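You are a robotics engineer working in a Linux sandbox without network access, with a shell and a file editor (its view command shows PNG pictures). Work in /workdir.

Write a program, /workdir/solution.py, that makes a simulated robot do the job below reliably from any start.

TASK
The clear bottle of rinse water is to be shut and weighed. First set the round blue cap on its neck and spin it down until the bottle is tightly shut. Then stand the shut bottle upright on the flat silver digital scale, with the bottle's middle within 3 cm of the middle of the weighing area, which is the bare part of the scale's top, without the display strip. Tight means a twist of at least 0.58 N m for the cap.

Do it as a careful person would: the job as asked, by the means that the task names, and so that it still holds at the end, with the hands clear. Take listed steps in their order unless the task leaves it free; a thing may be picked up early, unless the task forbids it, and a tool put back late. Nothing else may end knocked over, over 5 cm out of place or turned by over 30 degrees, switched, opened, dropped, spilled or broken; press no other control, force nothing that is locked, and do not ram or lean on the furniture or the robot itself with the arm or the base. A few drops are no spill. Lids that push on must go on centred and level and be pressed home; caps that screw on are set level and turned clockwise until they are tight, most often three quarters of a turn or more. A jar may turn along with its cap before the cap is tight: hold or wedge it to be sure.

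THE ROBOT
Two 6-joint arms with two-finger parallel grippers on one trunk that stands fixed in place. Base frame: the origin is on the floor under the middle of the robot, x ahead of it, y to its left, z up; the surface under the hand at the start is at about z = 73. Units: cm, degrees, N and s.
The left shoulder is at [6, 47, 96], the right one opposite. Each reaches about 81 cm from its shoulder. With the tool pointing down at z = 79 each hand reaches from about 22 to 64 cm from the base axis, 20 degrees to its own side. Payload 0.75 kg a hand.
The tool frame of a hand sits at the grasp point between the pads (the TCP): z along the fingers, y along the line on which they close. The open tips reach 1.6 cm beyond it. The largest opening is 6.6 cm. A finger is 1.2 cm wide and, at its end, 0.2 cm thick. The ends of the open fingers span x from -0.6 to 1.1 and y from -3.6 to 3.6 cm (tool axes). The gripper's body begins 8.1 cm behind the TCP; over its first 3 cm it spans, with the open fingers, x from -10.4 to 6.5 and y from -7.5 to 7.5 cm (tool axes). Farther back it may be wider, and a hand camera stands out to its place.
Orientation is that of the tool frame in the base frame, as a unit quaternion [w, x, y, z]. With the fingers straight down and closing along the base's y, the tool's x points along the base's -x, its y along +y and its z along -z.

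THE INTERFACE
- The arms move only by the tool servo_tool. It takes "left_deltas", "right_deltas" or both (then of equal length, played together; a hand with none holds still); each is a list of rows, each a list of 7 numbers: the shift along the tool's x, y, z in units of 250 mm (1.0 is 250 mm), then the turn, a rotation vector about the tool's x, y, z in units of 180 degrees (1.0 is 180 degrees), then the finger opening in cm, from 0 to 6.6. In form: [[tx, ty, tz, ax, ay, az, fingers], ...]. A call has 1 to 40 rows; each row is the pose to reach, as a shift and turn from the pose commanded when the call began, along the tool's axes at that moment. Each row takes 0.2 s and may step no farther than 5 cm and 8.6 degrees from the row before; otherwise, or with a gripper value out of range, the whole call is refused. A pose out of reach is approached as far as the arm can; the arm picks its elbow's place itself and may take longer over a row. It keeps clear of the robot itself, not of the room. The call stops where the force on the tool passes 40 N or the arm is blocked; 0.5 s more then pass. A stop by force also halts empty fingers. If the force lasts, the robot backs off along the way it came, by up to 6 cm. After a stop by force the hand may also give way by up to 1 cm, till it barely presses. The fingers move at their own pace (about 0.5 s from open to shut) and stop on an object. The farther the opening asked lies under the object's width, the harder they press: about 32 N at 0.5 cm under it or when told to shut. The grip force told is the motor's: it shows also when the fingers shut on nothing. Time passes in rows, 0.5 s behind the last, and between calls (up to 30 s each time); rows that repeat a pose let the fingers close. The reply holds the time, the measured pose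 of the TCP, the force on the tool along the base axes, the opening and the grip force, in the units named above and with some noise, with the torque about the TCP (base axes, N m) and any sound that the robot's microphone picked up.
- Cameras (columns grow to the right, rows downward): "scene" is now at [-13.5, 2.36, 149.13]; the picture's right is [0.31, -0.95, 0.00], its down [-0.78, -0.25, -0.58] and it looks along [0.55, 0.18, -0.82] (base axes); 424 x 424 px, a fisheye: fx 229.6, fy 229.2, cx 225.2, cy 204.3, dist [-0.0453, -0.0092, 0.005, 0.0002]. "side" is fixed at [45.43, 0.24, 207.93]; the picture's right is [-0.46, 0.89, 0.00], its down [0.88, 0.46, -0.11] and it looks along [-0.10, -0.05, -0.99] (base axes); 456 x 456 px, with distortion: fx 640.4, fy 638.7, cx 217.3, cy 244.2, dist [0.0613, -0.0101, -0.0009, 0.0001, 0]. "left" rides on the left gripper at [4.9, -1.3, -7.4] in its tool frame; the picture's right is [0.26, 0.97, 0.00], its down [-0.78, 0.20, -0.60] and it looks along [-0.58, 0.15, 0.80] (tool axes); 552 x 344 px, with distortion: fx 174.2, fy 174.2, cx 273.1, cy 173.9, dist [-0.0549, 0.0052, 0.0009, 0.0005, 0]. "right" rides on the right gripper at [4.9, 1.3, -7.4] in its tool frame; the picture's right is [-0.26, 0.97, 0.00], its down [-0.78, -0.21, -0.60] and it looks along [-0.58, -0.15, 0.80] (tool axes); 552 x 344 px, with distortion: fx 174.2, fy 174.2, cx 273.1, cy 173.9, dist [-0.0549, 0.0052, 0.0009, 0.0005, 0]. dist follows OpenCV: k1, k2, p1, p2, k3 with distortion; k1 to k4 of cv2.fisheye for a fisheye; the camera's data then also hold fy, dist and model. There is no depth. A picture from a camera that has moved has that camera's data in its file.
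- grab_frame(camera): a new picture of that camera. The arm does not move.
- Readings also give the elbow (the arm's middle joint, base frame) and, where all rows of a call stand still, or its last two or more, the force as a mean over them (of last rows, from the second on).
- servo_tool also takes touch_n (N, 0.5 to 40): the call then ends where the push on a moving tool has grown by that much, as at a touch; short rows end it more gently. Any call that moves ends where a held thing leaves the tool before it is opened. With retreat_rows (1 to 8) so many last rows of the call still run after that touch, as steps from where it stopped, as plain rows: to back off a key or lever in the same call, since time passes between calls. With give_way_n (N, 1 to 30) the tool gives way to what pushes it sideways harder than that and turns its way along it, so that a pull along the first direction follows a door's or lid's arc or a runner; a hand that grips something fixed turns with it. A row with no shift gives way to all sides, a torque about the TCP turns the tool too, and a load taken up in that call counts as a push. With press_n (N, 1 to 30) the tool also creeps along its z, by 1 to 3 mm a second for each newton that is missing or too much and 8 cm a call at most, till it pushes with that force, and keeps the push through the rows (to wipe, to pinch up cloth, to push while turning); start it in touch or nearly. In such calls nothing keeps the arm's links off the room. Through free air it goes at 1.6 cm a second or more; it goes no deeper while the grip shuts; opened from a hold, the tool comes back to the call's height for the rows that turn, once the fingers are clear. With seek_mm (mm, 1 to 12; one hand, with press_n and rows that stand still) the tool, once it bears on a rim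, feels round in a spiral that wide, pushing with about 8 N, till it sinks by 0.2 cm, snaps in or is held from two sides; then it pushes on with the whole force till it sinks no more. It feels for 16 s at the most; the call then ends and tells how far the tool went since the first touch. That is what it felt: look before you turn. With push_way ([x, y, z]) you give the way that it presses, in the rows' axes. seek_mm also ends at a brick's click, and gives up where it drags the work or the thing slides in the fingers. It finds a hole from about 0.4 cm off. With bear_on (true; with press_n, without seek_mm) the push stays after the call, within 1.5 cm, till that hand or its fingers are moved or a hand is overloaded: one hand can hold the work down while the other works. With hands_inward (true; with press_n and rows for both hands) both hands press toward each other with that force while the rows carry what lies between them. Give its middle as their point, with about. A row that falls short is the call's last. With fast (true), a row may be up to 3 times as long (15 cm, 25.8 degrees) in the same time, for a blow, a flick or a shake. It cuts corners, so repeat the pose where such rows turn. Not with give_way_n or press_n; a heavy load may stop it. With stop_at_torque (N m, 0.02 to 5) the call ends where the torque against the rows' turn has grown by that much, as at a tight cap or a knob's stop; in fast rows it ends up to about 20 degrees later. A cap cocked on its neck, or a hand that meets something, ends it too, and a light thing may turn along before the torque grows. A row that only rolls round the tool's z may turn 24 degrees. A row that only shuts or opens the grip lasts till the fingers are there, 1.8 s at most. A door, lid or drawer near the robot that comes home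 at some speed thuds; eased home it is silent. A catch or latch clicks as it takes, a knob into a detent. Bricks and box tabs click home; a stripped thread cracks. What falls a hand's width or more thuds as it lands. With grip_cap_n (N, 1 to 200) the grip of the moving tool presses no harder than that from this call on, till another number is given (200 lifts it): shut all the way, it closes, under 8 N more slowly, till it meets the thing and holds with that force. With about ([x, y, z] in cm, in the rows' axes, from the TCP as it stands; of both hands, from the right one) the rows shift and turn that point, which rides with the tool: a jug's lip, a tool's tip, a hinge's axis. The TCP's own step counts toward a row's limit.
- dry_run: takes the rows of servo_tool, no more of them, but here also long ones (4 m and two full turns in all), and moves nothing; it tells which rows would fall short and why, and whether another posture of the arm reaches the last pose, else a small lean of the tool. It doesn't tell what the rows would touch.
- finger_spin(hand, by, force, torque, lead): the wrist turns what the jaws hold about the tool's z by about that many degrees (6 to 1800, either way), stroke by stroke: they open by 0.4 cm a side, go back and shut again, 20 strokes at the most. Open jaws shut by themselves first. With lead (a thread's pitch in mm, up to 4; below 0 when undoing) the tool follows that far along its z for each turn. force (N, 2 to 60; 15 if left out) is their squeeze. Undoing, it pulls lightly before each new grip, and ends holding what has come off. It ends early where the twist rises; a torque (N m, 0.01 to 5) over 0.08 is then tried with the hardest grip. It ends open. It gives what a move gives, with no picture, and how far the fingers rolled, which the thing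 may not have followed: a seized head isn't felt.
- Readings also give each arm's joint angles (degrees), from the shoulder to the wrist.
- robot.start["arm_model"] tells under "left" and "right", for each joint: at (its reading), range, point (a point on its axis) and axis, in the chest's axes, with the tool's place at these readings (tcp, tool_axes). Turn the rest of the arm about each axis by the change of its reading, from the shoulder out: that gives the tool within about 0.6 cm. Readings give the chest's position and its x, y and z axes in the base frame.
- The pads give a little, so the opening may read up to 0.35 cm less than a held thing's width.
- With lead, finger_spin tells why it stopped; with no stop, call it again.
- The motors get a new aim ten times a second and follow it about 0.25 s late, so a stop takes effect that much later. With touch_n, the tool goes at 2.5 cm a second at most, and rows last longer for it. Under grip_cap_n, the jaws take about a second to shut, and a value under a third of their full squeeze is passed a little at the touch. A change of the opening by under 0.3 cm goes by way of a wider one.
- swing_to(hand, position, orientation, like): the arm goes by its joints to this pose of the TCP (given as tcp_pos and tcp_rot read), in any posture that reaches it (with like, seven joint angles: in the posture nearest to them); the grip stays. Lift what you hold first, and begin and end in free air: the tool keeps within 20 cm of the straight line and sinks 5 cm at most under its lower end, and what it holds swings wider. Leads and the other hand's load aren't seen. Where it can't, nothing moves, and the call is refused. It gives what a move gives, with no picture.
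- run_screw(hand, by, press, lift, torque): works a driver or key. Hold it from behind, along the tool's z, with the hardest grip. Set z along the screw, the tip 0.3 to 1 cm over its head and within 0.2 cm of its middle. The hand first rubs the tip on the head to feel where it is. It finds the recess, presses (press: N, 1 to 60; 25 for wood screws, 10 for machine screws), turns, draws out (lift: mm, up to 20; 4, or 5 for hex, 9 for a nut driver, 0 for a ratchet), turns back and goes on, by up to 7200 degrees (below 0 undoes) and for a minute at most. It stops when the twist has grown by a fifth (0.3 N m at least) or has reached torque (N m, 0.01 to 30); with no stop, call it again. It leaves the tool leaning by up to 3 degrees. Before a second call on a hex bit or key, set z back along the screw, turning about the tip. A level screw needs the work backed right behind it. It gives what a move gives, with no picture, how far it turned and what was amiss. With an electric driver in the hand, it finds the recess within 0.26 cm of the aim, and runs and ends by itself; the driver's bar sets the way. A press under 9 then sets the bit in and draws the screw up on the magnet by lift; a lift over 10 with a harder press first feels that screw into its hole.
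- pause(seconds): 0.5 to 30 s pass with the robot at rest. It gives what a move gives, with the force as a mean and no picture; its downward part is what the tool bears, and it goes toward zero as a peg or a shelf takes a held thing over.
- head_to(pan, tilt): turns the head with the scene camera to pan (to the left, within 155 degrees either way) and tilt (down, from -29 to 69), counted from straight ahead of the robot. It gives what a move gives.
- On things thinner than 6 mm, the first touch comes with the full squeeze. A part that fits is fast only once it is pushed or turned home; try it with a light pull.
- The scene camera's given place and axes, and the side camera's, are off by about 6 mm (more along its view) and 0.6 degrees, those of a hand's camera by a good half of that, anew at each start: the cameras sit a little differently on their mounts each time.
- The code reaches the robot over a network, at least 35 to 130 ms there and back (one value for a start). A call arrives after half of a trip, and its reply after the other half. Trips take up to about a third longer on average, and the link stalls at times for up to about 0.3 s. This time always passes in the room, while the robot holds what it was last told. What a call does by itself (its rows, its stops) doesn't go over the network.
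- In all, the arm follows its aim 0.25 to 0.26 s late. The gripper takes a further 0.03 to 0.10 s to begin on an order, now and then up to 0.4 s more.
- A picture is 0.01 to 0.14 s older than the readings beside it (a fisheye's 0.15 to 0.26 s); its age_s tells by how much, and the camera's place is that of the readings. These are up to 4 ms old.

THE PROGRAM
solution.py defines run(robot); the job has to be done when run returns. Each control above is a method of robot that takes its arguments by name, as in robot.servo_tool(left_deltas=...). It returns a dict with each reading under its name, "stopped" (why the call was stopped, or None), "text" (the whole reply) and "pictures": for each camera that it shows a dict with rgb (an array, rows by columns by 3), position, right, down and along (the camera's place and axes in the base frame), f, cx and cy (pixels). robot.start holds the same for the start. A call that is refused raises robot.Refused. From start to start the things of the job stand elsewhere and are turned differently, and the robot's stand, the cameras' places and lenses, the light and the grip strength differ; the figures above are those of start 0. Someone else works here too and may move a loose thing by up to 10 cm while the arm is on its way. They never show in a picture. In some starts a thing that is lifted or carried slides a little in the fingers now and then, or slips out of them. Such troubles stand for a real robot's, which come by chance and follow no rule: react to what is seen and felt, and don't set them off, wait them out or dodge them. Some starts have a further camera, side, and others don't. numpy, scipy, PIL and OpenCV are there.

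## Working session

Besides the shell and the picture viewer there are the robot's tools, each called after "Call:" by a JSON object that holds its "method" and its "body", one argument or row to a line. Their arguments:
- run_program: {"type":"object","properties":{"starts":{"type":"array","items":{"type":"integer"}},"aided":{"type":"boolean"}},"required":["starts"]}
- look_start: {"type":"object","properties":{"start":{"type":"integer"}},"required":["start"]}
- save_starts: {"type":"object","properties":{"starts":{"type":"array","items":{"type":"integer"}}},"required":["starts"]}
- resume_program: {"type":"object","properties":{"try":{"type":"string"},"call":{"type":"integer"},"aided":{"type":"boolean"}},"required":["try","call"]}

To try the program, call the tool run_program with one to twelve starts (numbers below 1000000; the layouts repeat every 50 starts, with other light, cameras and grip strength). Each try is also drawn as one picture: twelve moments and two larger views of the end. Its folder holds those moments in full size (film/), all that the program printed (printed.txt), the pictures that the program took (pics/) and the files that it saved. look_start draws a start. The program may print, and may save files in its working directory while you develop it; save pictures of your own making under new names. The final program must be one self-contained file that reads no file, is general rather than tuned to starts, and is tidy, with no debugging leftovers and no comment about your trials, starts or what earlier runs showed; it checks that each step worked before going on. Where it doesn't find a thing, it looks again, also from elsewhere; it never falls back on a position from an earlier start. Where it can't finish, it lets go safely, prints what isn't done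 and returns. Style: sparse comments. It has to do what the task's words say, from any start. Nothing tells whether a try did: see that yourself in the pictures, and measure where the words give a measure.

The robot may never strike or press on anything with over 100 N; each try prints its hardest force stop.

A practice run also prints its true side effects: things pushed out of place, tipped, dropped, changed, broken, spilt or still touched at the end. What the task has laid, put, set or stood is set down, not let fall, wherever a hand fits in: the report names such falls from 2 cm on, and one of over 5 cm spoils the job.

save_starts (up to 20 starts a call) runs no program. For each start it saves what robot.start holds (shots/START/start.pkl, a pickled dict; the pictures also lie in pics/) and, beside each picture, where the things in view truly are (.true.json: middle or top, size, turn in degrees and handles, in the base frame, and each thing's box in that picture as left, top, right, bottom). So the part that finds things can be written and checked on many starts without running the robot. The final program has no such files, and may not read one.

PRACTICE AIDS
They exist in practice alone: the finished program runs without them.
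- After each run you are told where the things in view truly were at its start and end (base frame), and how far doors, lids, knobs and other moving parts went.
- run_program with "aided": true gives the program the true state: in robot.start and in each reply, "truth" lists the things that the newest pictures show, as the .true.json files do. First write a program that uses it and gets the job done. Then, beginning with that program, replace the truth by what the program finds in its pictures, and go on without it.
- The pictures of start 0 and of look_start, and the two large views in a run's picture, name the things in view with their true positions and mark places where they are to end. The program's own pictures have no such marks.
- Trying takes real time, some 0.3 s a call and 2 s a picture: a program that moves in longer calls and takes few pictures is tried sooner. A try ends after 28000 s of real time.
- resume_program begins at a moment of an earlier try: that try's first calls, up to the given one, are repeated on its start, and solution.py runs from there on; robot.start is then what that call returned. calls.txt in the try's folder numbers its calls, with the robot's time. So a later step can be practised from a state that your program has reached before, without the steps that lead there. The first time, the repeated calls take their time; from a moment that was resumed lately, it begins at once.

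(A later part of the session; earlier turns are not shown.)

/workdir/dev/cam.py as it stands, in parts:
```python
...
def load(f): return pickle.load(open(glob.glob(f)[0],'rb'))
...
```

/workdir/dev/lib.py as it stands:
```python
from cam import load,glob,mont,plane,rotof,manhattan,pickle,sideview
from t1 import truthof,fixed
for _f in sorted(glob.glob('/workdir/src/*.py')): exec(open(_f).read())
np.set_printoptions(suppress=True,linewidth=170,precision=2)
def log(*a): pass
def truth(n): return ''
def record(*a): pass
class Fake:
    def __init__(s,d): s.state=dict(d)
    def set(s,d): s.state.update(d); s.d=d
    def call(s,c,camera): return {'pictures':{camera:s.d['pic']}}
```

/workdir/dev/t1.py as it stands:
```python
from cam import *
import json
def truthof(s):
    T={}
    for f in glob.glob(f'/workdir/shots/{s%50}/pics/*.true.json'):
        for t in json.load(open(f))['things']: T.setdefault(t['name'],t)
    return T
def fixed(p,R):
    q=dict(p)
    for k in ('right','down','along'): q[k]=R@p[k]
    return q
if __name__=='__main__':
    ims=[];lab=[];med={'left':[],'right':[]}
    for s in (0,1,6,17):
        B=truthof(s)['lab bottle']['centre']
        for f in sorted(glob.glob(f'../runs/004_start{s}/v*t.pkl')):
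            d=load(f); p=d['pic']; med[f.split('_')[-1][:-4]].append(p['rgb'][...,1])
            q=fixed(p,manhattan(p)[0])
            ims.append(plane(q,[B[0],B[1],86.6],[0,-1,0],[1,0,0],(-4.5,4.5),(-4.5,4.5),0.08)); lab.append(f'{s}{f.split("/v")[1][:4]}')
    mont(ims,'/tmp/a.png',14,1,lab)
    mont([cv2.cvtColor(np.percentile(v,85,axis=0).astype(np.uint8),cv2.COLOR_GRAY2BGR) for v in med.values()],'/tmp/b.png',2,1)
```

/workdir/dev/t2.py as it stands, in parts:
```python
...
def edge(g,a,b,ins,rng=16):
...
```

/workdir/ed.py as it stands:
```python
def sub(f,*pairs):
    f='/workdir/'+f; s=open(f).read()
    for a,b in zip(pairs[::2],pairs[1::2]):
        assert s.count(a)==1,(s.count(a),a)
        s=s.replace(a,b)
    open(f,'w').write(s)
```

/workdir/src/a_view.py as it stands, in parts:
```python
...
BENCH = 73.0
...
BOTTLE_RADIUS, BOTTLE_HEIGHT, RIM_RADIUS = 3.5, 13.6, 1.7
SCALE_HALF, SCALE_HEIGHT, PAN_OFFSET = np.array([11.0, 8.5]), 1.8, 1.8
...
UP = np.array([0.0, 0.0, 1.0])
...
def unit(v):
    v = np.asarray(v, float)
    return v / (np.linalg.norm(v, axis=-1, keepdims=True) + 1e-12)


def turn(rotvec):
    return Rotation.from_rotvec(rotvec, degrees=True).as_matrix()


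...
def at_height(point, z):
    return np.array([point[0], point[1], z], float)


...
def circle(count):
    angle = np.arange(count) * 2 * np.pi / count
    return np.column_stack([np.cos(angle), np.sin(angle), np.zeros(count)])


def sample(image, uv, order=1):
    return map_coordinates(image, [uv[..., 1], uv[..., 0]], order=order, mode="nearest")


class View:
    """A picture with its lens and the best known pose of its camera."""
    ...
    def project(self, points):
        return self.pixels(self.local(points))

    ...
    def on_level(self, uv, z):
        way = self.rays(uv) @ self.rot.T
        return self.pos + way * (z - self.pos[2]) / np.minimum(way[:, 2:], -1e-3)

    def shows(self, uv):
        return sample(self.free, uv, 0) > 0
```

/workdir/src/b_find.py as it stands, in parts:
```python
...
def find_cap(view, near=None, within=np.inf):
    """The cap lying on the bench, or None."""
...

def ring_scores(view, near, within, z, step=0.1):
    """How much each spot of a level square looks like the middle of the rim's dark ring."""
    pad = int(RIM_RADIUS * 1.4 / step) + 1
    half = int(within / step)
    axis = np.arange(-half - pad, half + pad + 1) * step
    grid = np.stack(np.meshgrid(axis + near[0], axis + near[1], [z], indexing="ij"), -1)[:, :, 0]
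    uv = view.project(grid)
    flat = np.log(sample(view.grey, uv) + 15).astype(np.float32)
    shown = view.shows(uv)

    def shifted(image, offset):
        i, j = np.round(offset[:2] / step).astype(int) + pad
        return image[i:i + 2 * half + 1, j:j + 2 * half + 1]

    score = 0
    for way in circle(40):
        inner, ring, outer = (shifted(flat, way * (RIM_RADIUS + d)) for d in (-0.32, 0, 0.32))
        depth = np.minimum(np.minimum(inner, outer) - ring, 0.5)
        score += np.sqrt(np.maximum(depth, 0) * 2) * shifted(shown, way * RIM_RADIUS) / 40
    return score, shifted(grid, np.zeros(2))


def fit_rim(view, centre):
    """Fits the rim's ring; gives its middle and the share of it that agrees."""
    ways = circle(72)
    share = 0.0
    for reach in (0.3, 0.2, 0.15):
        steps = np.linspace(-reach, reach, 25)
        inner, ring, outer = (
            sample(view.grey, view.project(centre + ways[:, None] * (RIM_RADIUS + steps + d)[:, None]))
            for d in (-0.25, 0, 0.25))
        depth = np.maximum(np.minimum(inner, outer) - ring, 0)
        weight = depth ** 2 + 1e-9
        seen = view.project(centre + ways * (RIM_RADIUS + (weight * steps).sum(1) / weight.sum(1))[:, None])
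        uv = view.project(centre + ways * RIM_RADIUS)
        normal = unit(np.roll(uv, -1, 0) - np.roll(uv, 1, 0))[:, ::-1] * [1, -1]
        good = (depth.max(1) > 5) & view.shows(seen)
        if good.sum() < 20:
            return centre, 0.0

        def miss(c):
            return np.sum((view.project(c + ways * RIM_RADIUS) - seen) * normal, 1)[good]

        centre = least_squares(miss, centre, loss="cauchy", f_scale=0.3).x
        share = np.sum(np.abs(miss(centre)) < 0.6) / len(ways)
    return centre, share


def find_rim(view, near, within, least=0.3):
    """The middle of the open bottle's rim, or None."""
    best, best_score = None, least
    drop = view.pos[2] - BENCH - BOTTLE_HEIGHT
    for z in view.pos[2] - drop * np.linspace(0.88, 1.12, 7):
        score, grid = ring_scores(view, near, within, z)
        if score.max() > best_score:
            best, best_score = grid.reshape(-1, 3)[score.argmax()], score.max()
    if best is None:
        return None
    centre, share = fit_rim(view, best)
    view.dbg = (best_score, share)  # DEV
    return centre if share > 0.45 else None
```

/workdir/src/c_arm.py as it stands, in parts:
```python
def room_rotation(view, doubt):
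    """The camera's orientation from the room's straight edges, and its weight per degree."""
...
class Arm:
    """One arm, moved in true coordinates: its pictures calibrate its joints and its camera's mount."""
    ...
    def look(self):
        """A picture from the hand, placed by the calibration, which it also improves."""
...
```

View /tmp/a.png

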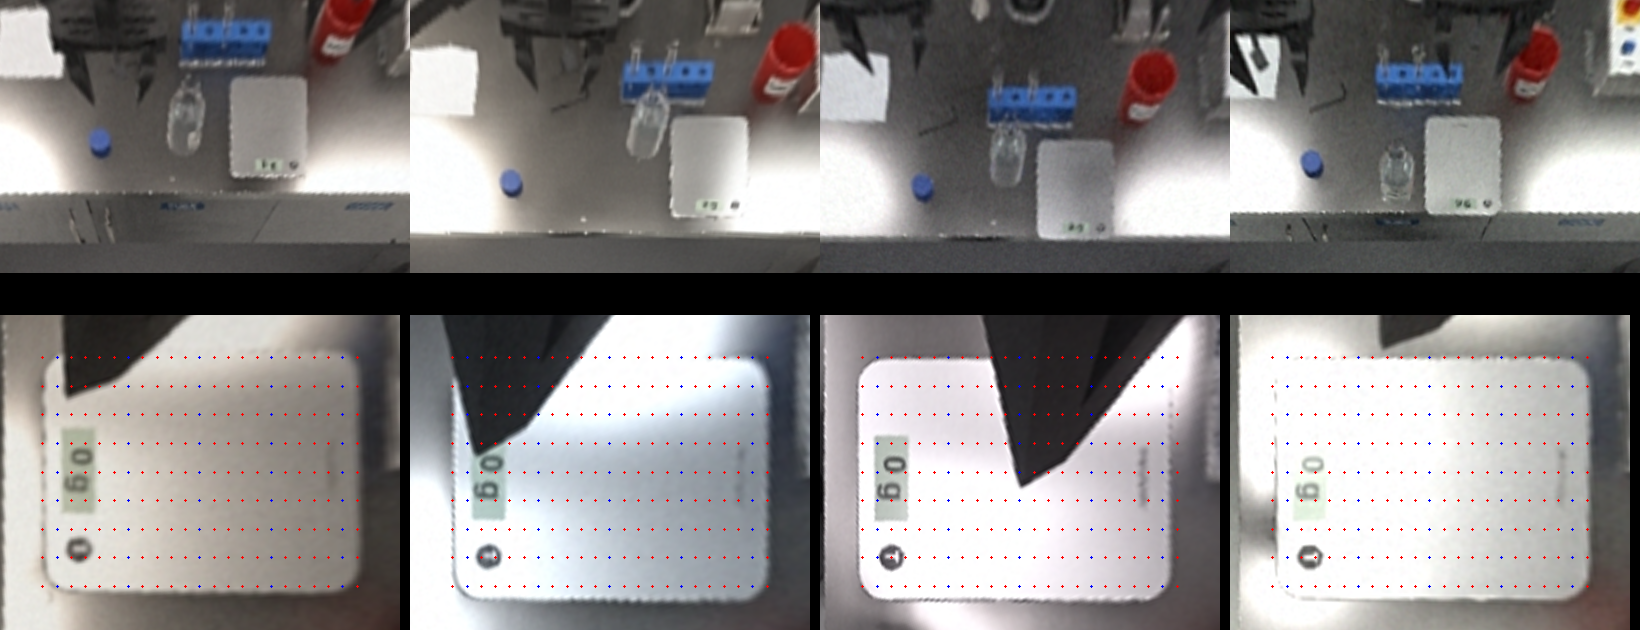

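```bash
cd /workdir; python3 - <<'E'
from ed import sub
s=open('src/b_find.py').read()
a=s.index('def ring_scores'); b=s.index('def fit_rim')
s=s[:a]+'''def ring_scores(patch):
    """How much each spot looks like the middle of the rim's dark ring."""
    flat = np.log(patch.flatten(patch.view.grey) + 15)
    score = 0
    for way in circle(40):
        inner, ring, outer = (patch.beside(flat, way * (RIM_RADIUS + d)) for d in (-0.32, 0, 0.32))
        depth = np.clip(np.minimum(inner, outer) - ring, 0, 0.5)
        score += np.sqrt(depth * 2) * patch.beside(patch.shown, way * RIM_RADIUS) / 40
    return score


'''+s[b:]
s=s.replace('''        score, grid = ring_scores(view, near, within, z)
''','''        patch = Patch(view, at_height(near, z), within, RIM_RADIUS + 0.5, 0.1)
        score = ring_scores(patch)
''').replace('grid.reshape(-1, 3)[score.argmax()]','patch.peak(score)')
s+='''def bottle_guesses(view, count=4):
    """Likely places of the bottle in a far view: a shape of its size, paler than the bench around it."""
    spots = np.stack(np.meshgrid(np.arange(20, 70, 0.5), np.arange(-45, 35, 0.5), [BENCH], indexing="ij"), -1)[:, :, 0]
    away = unit((spots - view.pos) * [1, 1, 0])
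    across = np.cross(UP, away)
    pale = np.log(gaussian_filter(view.rgb.min(2), 0.7) + 10)

    def paleness(side, ahead, z):
        return sample(pale, view.project(spots + across * side + away * ahead + UP * z))

    def contrast(places):
        return np.mean([np.clip(paleness(2.6 * s, 2.6 * a, z) - paleness(4.4 * s, 4.4 * a, z), -0.1, 0.3)
                        for s, a, z in places], 0)

    borders = [contrast([(side, 0, z) for z in (0, 2, 4, 6, 8, 9.5)]) for side in (-1, 1)]
    borders.append(contrast([(np.sin(t), -np.cos(t), 0) for t in np.linspace(-0.9, 0.9, 5)]))
    score = np.min(borders, 0) + np.mean(borders, 0)
    guesses = []
    while len(guesses) < count and score.max() > 0.1:
        guesses.append(spots.reshape(-1, 3)[score.argmax()] + UP * BOTTLE_HEIGHT)
        view.dbg = getattr(view, "dbg", []) + [score.max()]  # DEV
        score[np.linalg.norm((spots - guesses[-1])[..., :2], axis=2) < 7] = 0
    return guesses


class Scale:
    """Where the scale stands; its own x runs from the display strip to the far edge."""

    def __init__(self, centre, yaw):
        self.centre, self.rot = centre, turn(UP * yaw)
        self.pan = centre + self.rot[:, 0] * PAN_OFFSET

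    def distance(self, points):
        beyond = np.abs((points - self.centre) @ self.rot)[..., :2] - SCALE_HALF
        return np.linalg.norm(np.maximum(beyond, 0), axis=-1)


def find_scale(view, near, within):
    """The scale by its outline, its green display and its dark button, or None."""
    patch = Patch(view, at_height(near, BENCH + SCALE_HEIGHT), within, 15, 0.4)
    r, g, b = (np.log(gaussian_filter(patch.flatten(view.rgb[..., c]), 0.8) + 10) for c in range(3))
    green, slope = g - (r + b) / 2, np.gradient(g)
    best, best_score = None, 0.62
    for yaw in range(-180, 180, 4):
        rot = turn(UP * yaw)

        def mean_at(image, places):
            return sum(patch.beside(image, rot[:2, :2] @ place) for place in places) / len(places)

        ends, sides = (np.minimum(np.abs(slope[0] * rot[0, k] + slope[1] * rot[1, k]) / 0.06, 1) * patch.shown
                       for k in (0, 1))
        borders = [[[(s * (SCALE_HALF[0] - d), t) for s in (-1, 1) for t in range(-6, 7, 2)],
                    [(t, s * (SCALE_HALF[1] - d)) for s in (-1, 1) for t in range(-9, 10, 2)]] for d in (0, 4.5)]
        outline, clutter = ((mean_at(ends, across) + mean_at(sides, along)) / 2 for across, along in borders)
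        display = (mean_at(green, [(-8.6, t) for t in range(-2, 3)])
                   - np.maximum(mean_at(green, [(-6, t) for t in range(-2, 3)]), mean_at(green, [(-8.6, 5), (-8.6, 6)])))
        button = mean_at(g, [(-6.6, -5.5), (-8.6, -3.8), (-8.6, -7.2)]) - mean_at(g, [(-8.6, -5.9), (-8.6, -5.1)])
        strip = (np.clip(display / 0.06, 0, 1) + np.clip(button / 0.5, 0, 1)) * mean_at(patch.shown, [(-8.6, -3)])
        score = 0.7 * (outline - clutter / 2) + 0.2 * strip
        if score.max() > best_score:
            top = np.maximum(score - score.max() + 0.03, 0) * (np.linalg.norm(patch.spots - patch.peak(score), axis=2) < 2)
            best, best_score = Scale(np.tensordot(top, patch.spots) / top.sum(), yaw), score.max()
    view.dbg = best_score  # DEV
    return best


'''
open('src/b_find.py','w').write(s)
open('src/a_view.py','a').write('''class Patch:
    """A level square of spots as a view shows it, with a margin for looking beside each spot."""

    def __init__(self, view, centre, half, margin, step):
        self.view, self.step = view, step
        self.pad, self.size = int(margin / step) + 1, 2 * int(half / step) + 1
        axis = (np.arange(self.size + 2 * self.pad) - self.size // 2 - self.pad) * step
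        grid = centre + np.stack(np.meshgrid(axis, axis, [0], indexing="ij"), -1)[:, :, 0]
        self.uv = view.project(grid)
        self.shown = view.shows(self.uv)
        self.spots = self.beside(grid, np.zeros(2))

    def flatten(self, image):
        return sample(image, self.uv)

    def beside(self, flat, offset):
        i, j = np.round(offset[:2] / self.step).astype(int) + self.pad
        return flat[i:i + self.size, j:j + self.size]

    def peak(self, score):
        return self.spots.reshape(-1, 3)[score.argmax()]


''')
E
cd dev; cat > t7.py <<'E'
from lib import *
import time
for s in range(40):
    d=load(f'../shots/{s}/start.pkl'); T=truthof(s); v=View(d['pictures']['scene']); v.rot=room_rotation(v,1)[0]
    B=np.array(T['lab bottle']['centre']); P=np.array(T['digital scale pan']['top']); C=np.array(T.get('cap',{'centre':[34,8,74.3]})['centre'])
    g=bottle_guesses(v); sc=np.array(v.dbg[:2]); t=time.time(); S=find_scale(v,(45,-15),32); t=time.time()-t; c=find_cap(v)
    if c is not None: c=v.on_level(v.project(c),74.3)[0]
    k=Fake(d); k.set({'pic':d['pictures']['right']}); w=Arm(k,'right').look(); S2=find_scale(w,P,12)
    print(s,'B',(g[0]-B)[:2].round(1),sc,'C',c if c is None else (c-C)[:2].round(1),'S',S and (S.pan-P)[:2].round(1),'%.2f'%v.dbg,S2 and (S2.pan-P)[:2].round(1),'%.2f'%w.dbg)
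print(t)
E
python3 t7.py
```

```text
0 B [0. 0.] [0.48 0.26] C [0.1 0.2] S [-0.3  0.3] 0.93 [-0.3  0.4] 0.73
1 B [-2.4  0.5] [0.42 0.29] C [0.7 0.3] S [0.2 0.3] 0.93 [-0.2 -0.9] 0.73
2 B [ 1.  -0.2] [0.45 0.25] C [ 1.2 -0. ] S [0.9 0. ] 0.85 [0.6 0. ] 0.85
3 B [ 1.  -0.1] [0.54 0.53] C [0.7 0.2] S [-0.2 -0.1] 1.00 [-0.6  0.4] 0.91
4 B [0.2 0.3] [0.57 0.3 ] C [0.1 0.2] S [-0.4  0.2] 0.98 [-1.4  0.4] 0.83
5 B [-2.9  0.6] [0.42 0.34] C [-0.4  0.5] S [-0.7  0.5] 0.91 [0.3 0. ] 0.79
6 B [1.4 0. ] [0.46 0.28] C [ 0.7 -0. ] S [0.3 0.1] 0.92 [-1.  -0.2] 0.89
7 B [ 0.3 -0.3] [0.48 0.37] C [ 0.1 -0.4] S [-0.1 -0.2] 0.92 None 0.62
8 B [0.3 0.1] [0.56 0.33] C [0.3 0.2] S [-0.1  0.6] 0.98 [-1.  -0.5] 0.68
9 B [-2.7  1.1] [0.43 0.32] C [1.1 0.7] S [0.5 1.1] 0.97 [0.2 0.1] 0.91
10 B [-3.4  0.1] [0.36 0.34] C [ 0.5 -0. ] S [0.  0.2] 0.96 [0.1 0.3] 0.85
11 B [0.3 0.3] [0.45 0.4 ] C [0.3 0.1] S [-0.1  0.8] 0.93 [-0.2 -0.2] 0.93
12 B [-2.4 -0.3] [0.52 0.49] C [ 0.4 -0.9] S [-0.  -0.1] 1.01 [-0.6  0. ] 0.91
13 B [-0.5  0.1] [0.41 0.35] C [0.6 0.2] S [0.1 0.1] 0.97 [-0.1 -0.4] 0.94
14 B [1.5 0.3] [0.48 0.35] C [1.6 0.6] S [0.8 0.2] 0.98 [-0.7 -0.1] 0.90
15 B [0.2 0.5] [0.55 0.32] C [0.2 0.4] S [-0.3  0.8] 0.91 [ 0.2 -0.2] 0.89
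16 B [ 1.2 -0.2] [0.56 0.46] C [1.  0.1] S [ 0.6 -0.5] 0.92 [-0.3 -0.2] 0.87
17 B [23.7 24.2] [0.51 0.41] C [0.6 0.2] S [0.3 0.4] 0.93 [-0.2 -0.1] 0.92
18 B [ 0.6 -0.8] [0.42 0.37] C [ 0.2 -0.7] S [-0.1 -0.4] 0.91 [-0.2 -0.4] 0.82
19 B [-0.3  0.3] [0.58 0.37] C [ 0. -0.] S [-0.7  0.3] 0.94 [ 0.2 -0.1] 0.83
20 B [0.3 0.1] [0.42 0.24] C [1.5 0.3] S [ 0.8 -0.2] 0.91 [-0.6 -0.7] 0.84
21 B [ 0.7 -0.6] [0.57 0.29] C [ 0.4 -0.6] S [-0.2 -0.4] 0.89 [-0.2 -0.5] 0.90
22 B [-0.2  0.2] [0.5  0.48] C [-0.4 -0.1] S [-0.8  0.4] 0.85 [-0.8  0.6] 0.98
23 B [ 0.7 -0.2] [0.55 0.35] C [ 0.3 -0.1] S [0.1 0.1] 0.94 [-0.4  0.4] 0.82
24 B [-0.2  0.1] [0.53 0.35] C [-0.   0.1] S [-0.6 -0. ] 0.96 [-0.9  0.3] 0.95
25 B [ 0.7 -0.6] [0.6  0.51] C [ 0.4 -0.4] S [-0.  -0.7] 0.92 [-0.4  0.1] 0.77
26 B [-2.4 -0.1] [0.41 0.33] C [ 1.1 -0. ] S [0.8 0.1] 0.90 [-0.6  0.4] 0.87
27 B [ 1.1 -0.7] [0.5  0.34] C [ 0.6 -0.3] S [ 0.1 -0.7] 1.01 [-0.6  0.3] 0.81
28 B [-2.   0.2] [0.42 0.22] C [ 0.9 -0.2] S [ 0.4 -0.5] 0.76 [-0.2 -0.3] 0.84
29 B [1.1 0.4] [0.33 0.31] C [1.1 0.4] S [0.6 0.5] 0.97 [ 0.6 -0.2] 0.83
30 B [0.4 0. ] [0.55 0.3 ] C [0.5 0.3] S None 0.62 [0.1 0.2] 0.67
31 B [-1.6  0. ] [0.35 0.32] C [1.1 0.2] S [ 0.8 -0.4] 0.94 [-0.6  0.8] 0.88
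32 B [ 0.1 -0.4] [0.53 0.35] C [ 0.4 -0.2] S [-0.1 -0.3] 0.96 [-0.2  0.4] 0.77
33 B [1.4 0.5] [0.38 0.29] C [0.8 0.4] S [0.3 0.6] 0.85 [ 0.4 -0.2] 0.79
34 B [0.9 0.6] [0.54 0.4 ] C [0.6 0.8] S [0.4 0.8] 0.94 [-0.4 -0.4] 0.84
35 B [11.2 17.8] [0.4  0.32] C [0.5 1.2] S [-0.2  0.9] 0.93 [-0.2 -0.3] 0.84
36 B [ 1.1 -0.6] [0.55 0.53] C [ 1.1 -0.4] S [ 0.7 -0.4] 0.77 [-0.4  0.2] 0.85
37 B [ -1.3 -24.6] [0.3  0.27] C [-0.8 -0. ] S [-0.9 -0.1] 0.93 [1.  0.4] 0.87
38 B [0.3 0.1] [0.54 0.45] C [0.3 0.2] S [-0.4  0.2] 0.99 [-0.9  0.8] 0.97
39 B [0.5 0.3] [0.5  0.38] C [0.5 0.5] S [0.3 0.3] 0.92 None 0.62
0.25978589057922363
```

```bash
cd /workdir && ls && cat build.sh ed.py && cat src/a_view.py src/b_find.py
```

```text
__pycache__
build.sh
dev
ed.py
mont.py
pics
runs
shots
solution.py
src
start0
summ.py
#!/bin/bash
# build.sh final | build.sh [extra.py]
cd /workdir
if [ "$1" = final ]; then cat src/*.py | grep -v '# DEV' > solution.py; else cat src/*.py dev/hooks.py $@ > solution.py; fi
python3 -m py_compile solution.py
def sub(f,*pairs):
    f='/workdir/'+f; s=open(f).read()
    for a,b in zip(pairs[::2],pairs[1::2]):
        assert s.count(a)==1,(s.count(a),a)
        s=s.replace(a,b)
    open(f,'w').write(s)
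"""Screws the blue cap onto the rinse bottle, then stands the bottle on the scale."""
import cv2
import numpy as np
from scipy.ndimage import gaussian_filter, map_coordinates
from scipy.optimize import least_squares
from scipy.spatial.transform import Rotation

BENCH = 73.0
CAP_RADIUS, CAP_HEIGHT = 2.28, 2.6
BOTTLE_RADIUS, BOTTLE_HEIGHT, RIM_RADIUS = 3.5, 13.6, 1.7
SCALE_HALF, SCALE_HEIGHT, PAN_OFFSET = np.array([11.0, 8.5]), 1.8, 1.8
OPEN = 6.6
UP = np.array([0.0, 0.0, 1.0])
# The inner and the outer straight edge of a finger, in tool axes, y counted from its pad.
FINGER_EDGES = np.array([[[-0.12, 0.0, 1.0], [-1.76, 0.45, -3.5]], [[1.02, 0.5, 1.0], [1.68, 1.61, -2.0]]])


class Failed(Exception):
    pass


def unit(v):
    v = np.asarray(v, float)
    return v / (np.linalg.norm(v, axis=-1, keepdims=True) + 1e-12)


def turn(rotvec):
    return Rotation.from_rotvec(rotvec, degrees=True).as_matrix()


def rotvec(matrix):
    return Rotation.from_matrix(matrix).as_rotvec(degrees=True)


def at_height(point, z):
    return np.array([point[0], point[1], z], float)


def gap(a, b):
    return float(np.hypot(a[0] - b[0], a[1] - b[1]))


def circle(count):
    angle = np.arange(count) * 2 * np.pi / count
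    return np.column_stack([np.cos(angle), np.sin(angle), np.zeros(count)])


def sample(image, uv, order=1):
    return map_coordinates(image, [uv[..., 1], uv[..., 0]], order=order, mode="nearest")


class View:
    """A picture with its lens and the best known pose of its camera."""

    def __init__(self, picture):
        self.rgb = np.asarray(picture["rgb"], np.float32)
        self.grey = self.rgb.mean(2)
        self.pos = np.array(picture["position"], float)
        axes = np.column_stack([picture[k] for k in ("right", "down", "along")])
        self.rot = Rotation.from_matrix(axes).as_matrix()
        self.focal = np.array([picture["f"], picture.get("fy", picture["f"])], float)
        self.centre = np.array([picture["cx"], picture["cy"]], float)
        self.fisheye = picture.get("model") == "fisheye"
        self.dist = np.array(picture.get("dist", np.zeros(5)), float)
        self.free = np.zeros(self.grey.shape, np.uint8)
        self.free[2:-2, 2:-2] = 1

    def pixels(self, q):
        k = self.dist
        if self.fisheye:
            r = np.hypot(q[..., 0], q[..., 1]) + 1e-9
            t = np.arctan2(r, q[..., 2])
            s = t * np.polyval([*k[3::-1], 1], t * t) / r
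            x, y = q[..., 0] * s, q[..., 1] * s
        else:
            z = np.maximum(q[..., 2], np.hypot(q[..., 0], q[..., 1]) / 4 + 1e-9)
            a, b = q[..., 0] / z, q[..., 1] / z
            r2 = a * a + b * b
            s = 1 + r2 * (k[0] + r2 * (k[1] + r2 * k[4]))
            x = a * s + 2 * k[2] * a * b + k[3] * (r2 + 2 * a * a)
            y = b * s + k[2] * (r2 + 2 * b * b) + 2 * k[3] * a * b
        return np.stack([x, y], -1) * self.focal + self.centre

    def local(self, points):
        return (np.asarray(points, float) - self.pos) @ self.rot

    def project(self, points):
        return self.pixels(self.local(points))

    def rays(self, uv):
        q = ((np.asarray(uv, float) - self.centre) / self.focal).reshape(-1, 1, 2)
        undo = cv2.fisheye.undistortPoints if self.fisheye else cv2.undistortPoints
        q = undo(q, np.eye(3), self.dist).reshape(-1, 2)
        return unit(np.column_stack([q, np.ones(len(q))]))

    def on_level(self, uv, z):
        way = self.rays(uv) @ self.rot.T
        return self.pos + way * (z - self.pos[2]) / np.minimum(way[:, 2:], -1e-3)

    def shows(self, uv):
        return sample(self.free, uv, 0) > 0


class Patch:
    """A level square of spots as a view shows it, with a margin for looking beside each spot."""

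    def __init__(self, view, centre, half, margin, step):
        self.view, self.step = view, step
        self.pad, self.size = int(margin / step) + 1, 2 * int(half / step) + 1
        axis = (np.arange(self.size + 2 * self.pad) - self.size // 2 - self.pad) * step
        grid = centre + np.stack(np.meshgrid(axis, axis, [0], indexing="ij"), -1)[:, :, 0]
        self.uv = view.project(grid)
        self.shown = view.shows(self.uv)
        self.spots = self.beside(grid, np.zeros(2))

    def flatten(self, image):
        return sample(image, self.uv)

    def beside(self, flat, offset):
        i, j = np.round(offset[:2] / self.step).astype(int) + self.pad
        return flat[i:i + self.size, j:j + self.size]

    def peak(self, score):
        return self.spots.reshape(-1, 3)[score.argmax()]


def cap_blue(view):
    """How strongly each pixel has the cap's blue, whatever the light's cast."""
    lit = view.rgb[(view.grey > 50) & (view.grey < 220)]
    cast = np.median(lit / lit.mean(1, keepdims=True), axis=0)
    r, g, b = np.moveaxis(view.rgb / cast, 2, 0)
    return b - (r + g) / 2, b


def cap_outline(view, centre, tilt=np.eye(3), count=72):
    """Points of the cap's silhouette, as offsets from its middle, with outward pixel normals."""
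    ring = circle(count) * CAP_RADIUS
    points = np.vstack([ring + UP * CAP_HEIGHT / 2, ring - UP * CAP_HEIGHT / 2])
    uv = view.project(centre + points @ tilt.T)
    hull = cv2.convexHull(uv.astype(np.float32), returnPoints=False)[:, 0]
    along = unit(np.roll(uv[hull], -1, 0) - np.roll(uv[hull], 1, 0))
    normal = along[:, ::-1] * [1, -1]
    normal *= np.sign(np.sum(normal * (uv[hull] - uv.mean(0))))
    return points[hull], normal


def fit_cap(view, centre, blue=None):
    """Fits the cap's silhouette; gives its middle and the share of the outline that agrees."""
    blue = cap_blue(view)[0] if blue is None else blue
    centre, share = np.array(centre, float), 0.0
    for part in (0.45, 0.3, 0.15, 0.06):
        points, normal = cap_outline(view, centre)
        uv = view.project(centre + points)
        size = np.linalg.norm(uv - uv.mean(0), axis=1).mean()
        steps = np.linspace(-1, 1, 41) * max(part * size, 2.5)
        line = uv[:, None] + steps[:, None] * normal[:, None]
        inner, outer = (sample(blue, line + side * normal[:, None]) for side in (-1.5, 1.5))
        drop = np.maximum(inner - outer - 0.5 * np.maximum(outer, 0), 0)
        near = np.abs(steps - steps[drop.argmax(1)][:, None]) < 2.5
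        weight = np.maximum(inner - outer, 0) ** 2 * near + 1e-9
        edge = uv + normal * ((weight * steps).sum(1) / weight.sum(1))[:, None]
        good = drop.max(1) > 8
        if good.sum() < 20:
            return centre, 0.0

        def miss(c):
            return np.sum((view.project(c + points) - edge) * normal, 1)[good]

        centre = least_squares(miss, centre, loss="cauchy", f_scale=max(0.4, part * size / 6)).x
        share = np.sum(np.abs(miss(centre)) < 0.7 + 0.02 * size) / len(points)
    return centre, share


def find_cap(view, near=None, within=np.inf):
    """The cap lying on the bench, or None."""
    blue, level = cap_blue(view)
    mask = (gaussian_filter(blue, 0.7) > np.maximum(14, 0.27 * level)).astype(np.uint8)
    _, _, stats, middles = cv2.connectedComponentsWithStats(mask)
    best, best_share = None, 0.6
    for area, uv in zip(stats[1:, cv2.CC_STAT_AREA], middles[1:]):
        guess = view.on_level(uv, BENCH + CAP_HEIGHT / 2)[0]
        if area < 30 or np.linalg.norm(guess[:2]) > 90 or (near is not None and gap(guess, near) > within):
            continue
        outline = view.project(guess + cap_outline(view, guess)[0])
        if not 0.45 < area / max(cv2.contourArea(outline.astype(np.float32)), 1) < 1.9:
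            continue
        centre, share = fit_cap(view, guess, blue)
        ratio = np.linalg.norm(centre - view.pos) / np.linalg.norm(guess - view.pos)
        if share > best_share and 0.8 < ratio < 1.25:
            best, best_share = centre, share
    return best


def ring_scores(patch):
    """How much each spot looks like the middle of the rim's dark ring."""
    flat = np.log(patch.flatten(patch.view.grey) + 15)
    score = 0
    for way in circle(40):
        inner, ring, outer = (patch.beside(flat, way * (RIM_RADIUS + d)) for d in (-0.32, 0, 0.32))
        depth = np.clip(np.minimum(inner, outer) - ring, 0, 0.5)
        score += np.sqrt(depth * 2) * patch.beside(patch.shown, way * RIM_RADIUS) / 40
    return score


def fit_rim(view, centre):
    """Fits the rim's ring; gives its middle and the share of it that agrees."""
    ways = circle(72)
    share = 0.0
    for reach in (0.3, 0.2, 0.15):
        steps = np.linspace(-reach, reach, 25)
        inner, ring, outer = (
            sample(view.grey, view.project(centre + ways[:, None] * (RIM_RADIUS + steps + d)[:, None]))
            for d in (-0.25, 0, 0.25))
        depth = np.maximum(np.minimum(inner, outer) - ring, 0)
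        weight = depth ** 2 + 1e-9
        seen = view.project(centre + ways * (RIM_RADIUS + (weight * steps).sum(1) / weight.sum(1))[:, None])
        uv = view.project(centre + ways * RIM_RADIUS)
        normal = unit(np.roll(uv, -1, 0) - np.roll(uv, 1, 0))[:, ::-1] * [1, -1]
        good = (depth.max(1) > 5) & view.shows(seen)
        if good.sum() < 20:
            return centre, 0.0

        def miss(c):
            return np.sum((view.project(c + ways * RIM_RADIUS) - seen) * normal, 1)[good]

        centre = least_squares(miss, centre, loss="cauchy", f_scale=0.3).x
        share = np.sum(np.abs(miss(centre)) < 0.6) / len(ways)
    return centre, share


def find_rim(view, near, within, least=0.3):
    """The middle of the open bottle's rim, or None."""
    best, best_score = None, least
    drop = view.pos[2] - BENCH - BOTTLE_HEIGHT
    for z in view.pos[2] - drop * np.linspace(0.88, 1.12, 7):
        patch = Patch(view, at_height(near, z), within, RIM_RADIUS + 0.5, 0.1)
        score = ring_scores(patch)
        if score.max() > best_score:
            best, best_score = patch.peak(score), score.max()
    if best is None:
        return None
    centre, share = fit_rim(view, best)
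    view.dbg = (best_score, share)  # DEV
    return centre if share > 0.45 else None


def bottle_guesses(view, count=4):
    """Likely places of the bottle in a far view: a shape of its size, paler than the bench around it."""
    spots = np.stack(np.meshgrid(np.arange(20, 70, 0.5), np.arange(-45, 35, 0.5), [BENCH], indexing="ij"), -1)[:, :, 0]
    away = unit((spots - view.pos) * [1, 1, 0])
    across = np.cross(UP, away)
    pale = np.log(gaussian_filter(view.rgb.min(2), 0.7) + 10)

    def paleness(side, ahead, z):
        return sample(pale, view.project(spots + across * side + away * ahead + UP * z))

    def contrast(places):
        return np.mean([np.clip(paleness(2.6 * s, 2.6 * a, z) - paleness(4.4 * s, 4.4 * a, z), -0.1, 0.3)
                        for s, a, z in places], 0)

    borders = [contrast([(side, 0, z) for z in (0, 2, 4, 6, 8, 9.5)]) for side in (-1, 1)]
    borders.append(contrast([(np.sin(t), -np.cos(t), 0) for t in np.linspace(-0.9, 0.9, 5)]))
    score = np.min(borders, 0) + np.mean(borders, 0)
    guesses = []
    while len(guesses) < count and score.max() > 0.1:
        guesses.append(spots.reshape(-1, 3)[score.argmax()] + UP * BOTTLE_HEIGHT)
        view.dbg = getattr(view, "dbg", []) + [score.max()]  # DEV
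        score[np.linalg.norm((spots - guesses[-1])[..., :2], axis=2) < 7] = 0
    return guesses


class Scale:
    """Where the scale stands; its own x runs from the display strip to the far edge."""

    def __init__(self, centre, yaw):
        self.centre, self.rot = centre, turn(UP * yaw)
        self.pan = centre + self.rot[:, 0] * PAN_OFFSET

    def distance(self, points):
        beyond = np.abs((points - self.centre) @ self.rot)[..., :2] - SCALE_HALF
        return np.linalg.norm(np.maximum(beyond, 0), axis=-1)


def find_scale(view, near, within):
    """The scale by its outline, its green display and its dark button, or None."""
    patch = Patch(view, at_height(near, BENCH + SCALE_HEIGHT), within, 15, 0.4)
    r, g, b = (np.log(gaussian_filter(patch.flatten(view.rgb[..., c]), 0.8) + 10) for c in range(3))
    green, slope = g - (r + b) / 2, np.gradient(g)
    best, best_score = None, 0.62
    for yaw in range(-180, 180, 4):
        rot = turn(UP * yaw)

        def mean_at(image, places):
            return sum(patch.beside(image, rot[:2, :2] @ place) for place in places) / len(places)

        ends, sides = (np.minimum(np.abs(slope[0] * rot[0, k] + slope[1] * rot[1, k]) / 0.06, 1) * patch.shown
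                       for k in (0, 1))
        borders = [[[(s * (SCALE_HALF[0] - d), t) for s in (-1, 1) for t in range(-6, 7, 2)],
                    [(t, s * (SCALE_HALF[1] - d)) for s in (-1, 1) for t in range(-9, 10, 2)]] for d in (0, 4.5)]
        outline, clutter = ((mean_at(ends, across) + mean_at(sides, along)) / 2 for across, along in borders)
        display = (mean_at(green, [(-8.6, t) for t in range(-2, 3)])
                   - np.maximum(mean_at(green, [(-6, t) for t in range(-2, 3)]), mean_at(green, [(-8.6, 5), (-8.6, 6)])))
        button = mean_at(g, [(-6.6, -5.5), (-8.6, -3.8), (-8.6, -7.2)]) - mean_at(g, [(-8.6, -5.9), (-8.6, -5.1)])
        strip = (np.clip(display / 0.06, 0, 1) + np.clip(button / 0.5, 0, 1)) * mean_at(patch.shown, [(-8.6, -3)])
        score = 0.7 * (outline - clutter / 2) + 0.2 * strip
        if score.max() > best_score:
            top = np.maximum(score - score.max() + 0.03, 0) * (np.linalg.norm(patch.spots - patch.peak(score), axis=2) < 2)
            best, best_score = Scale(np.tensordot(top, patch.spots) / top.sum(), yaw), score.max()
    view.dbg = best_score  # DEV
    return best
```

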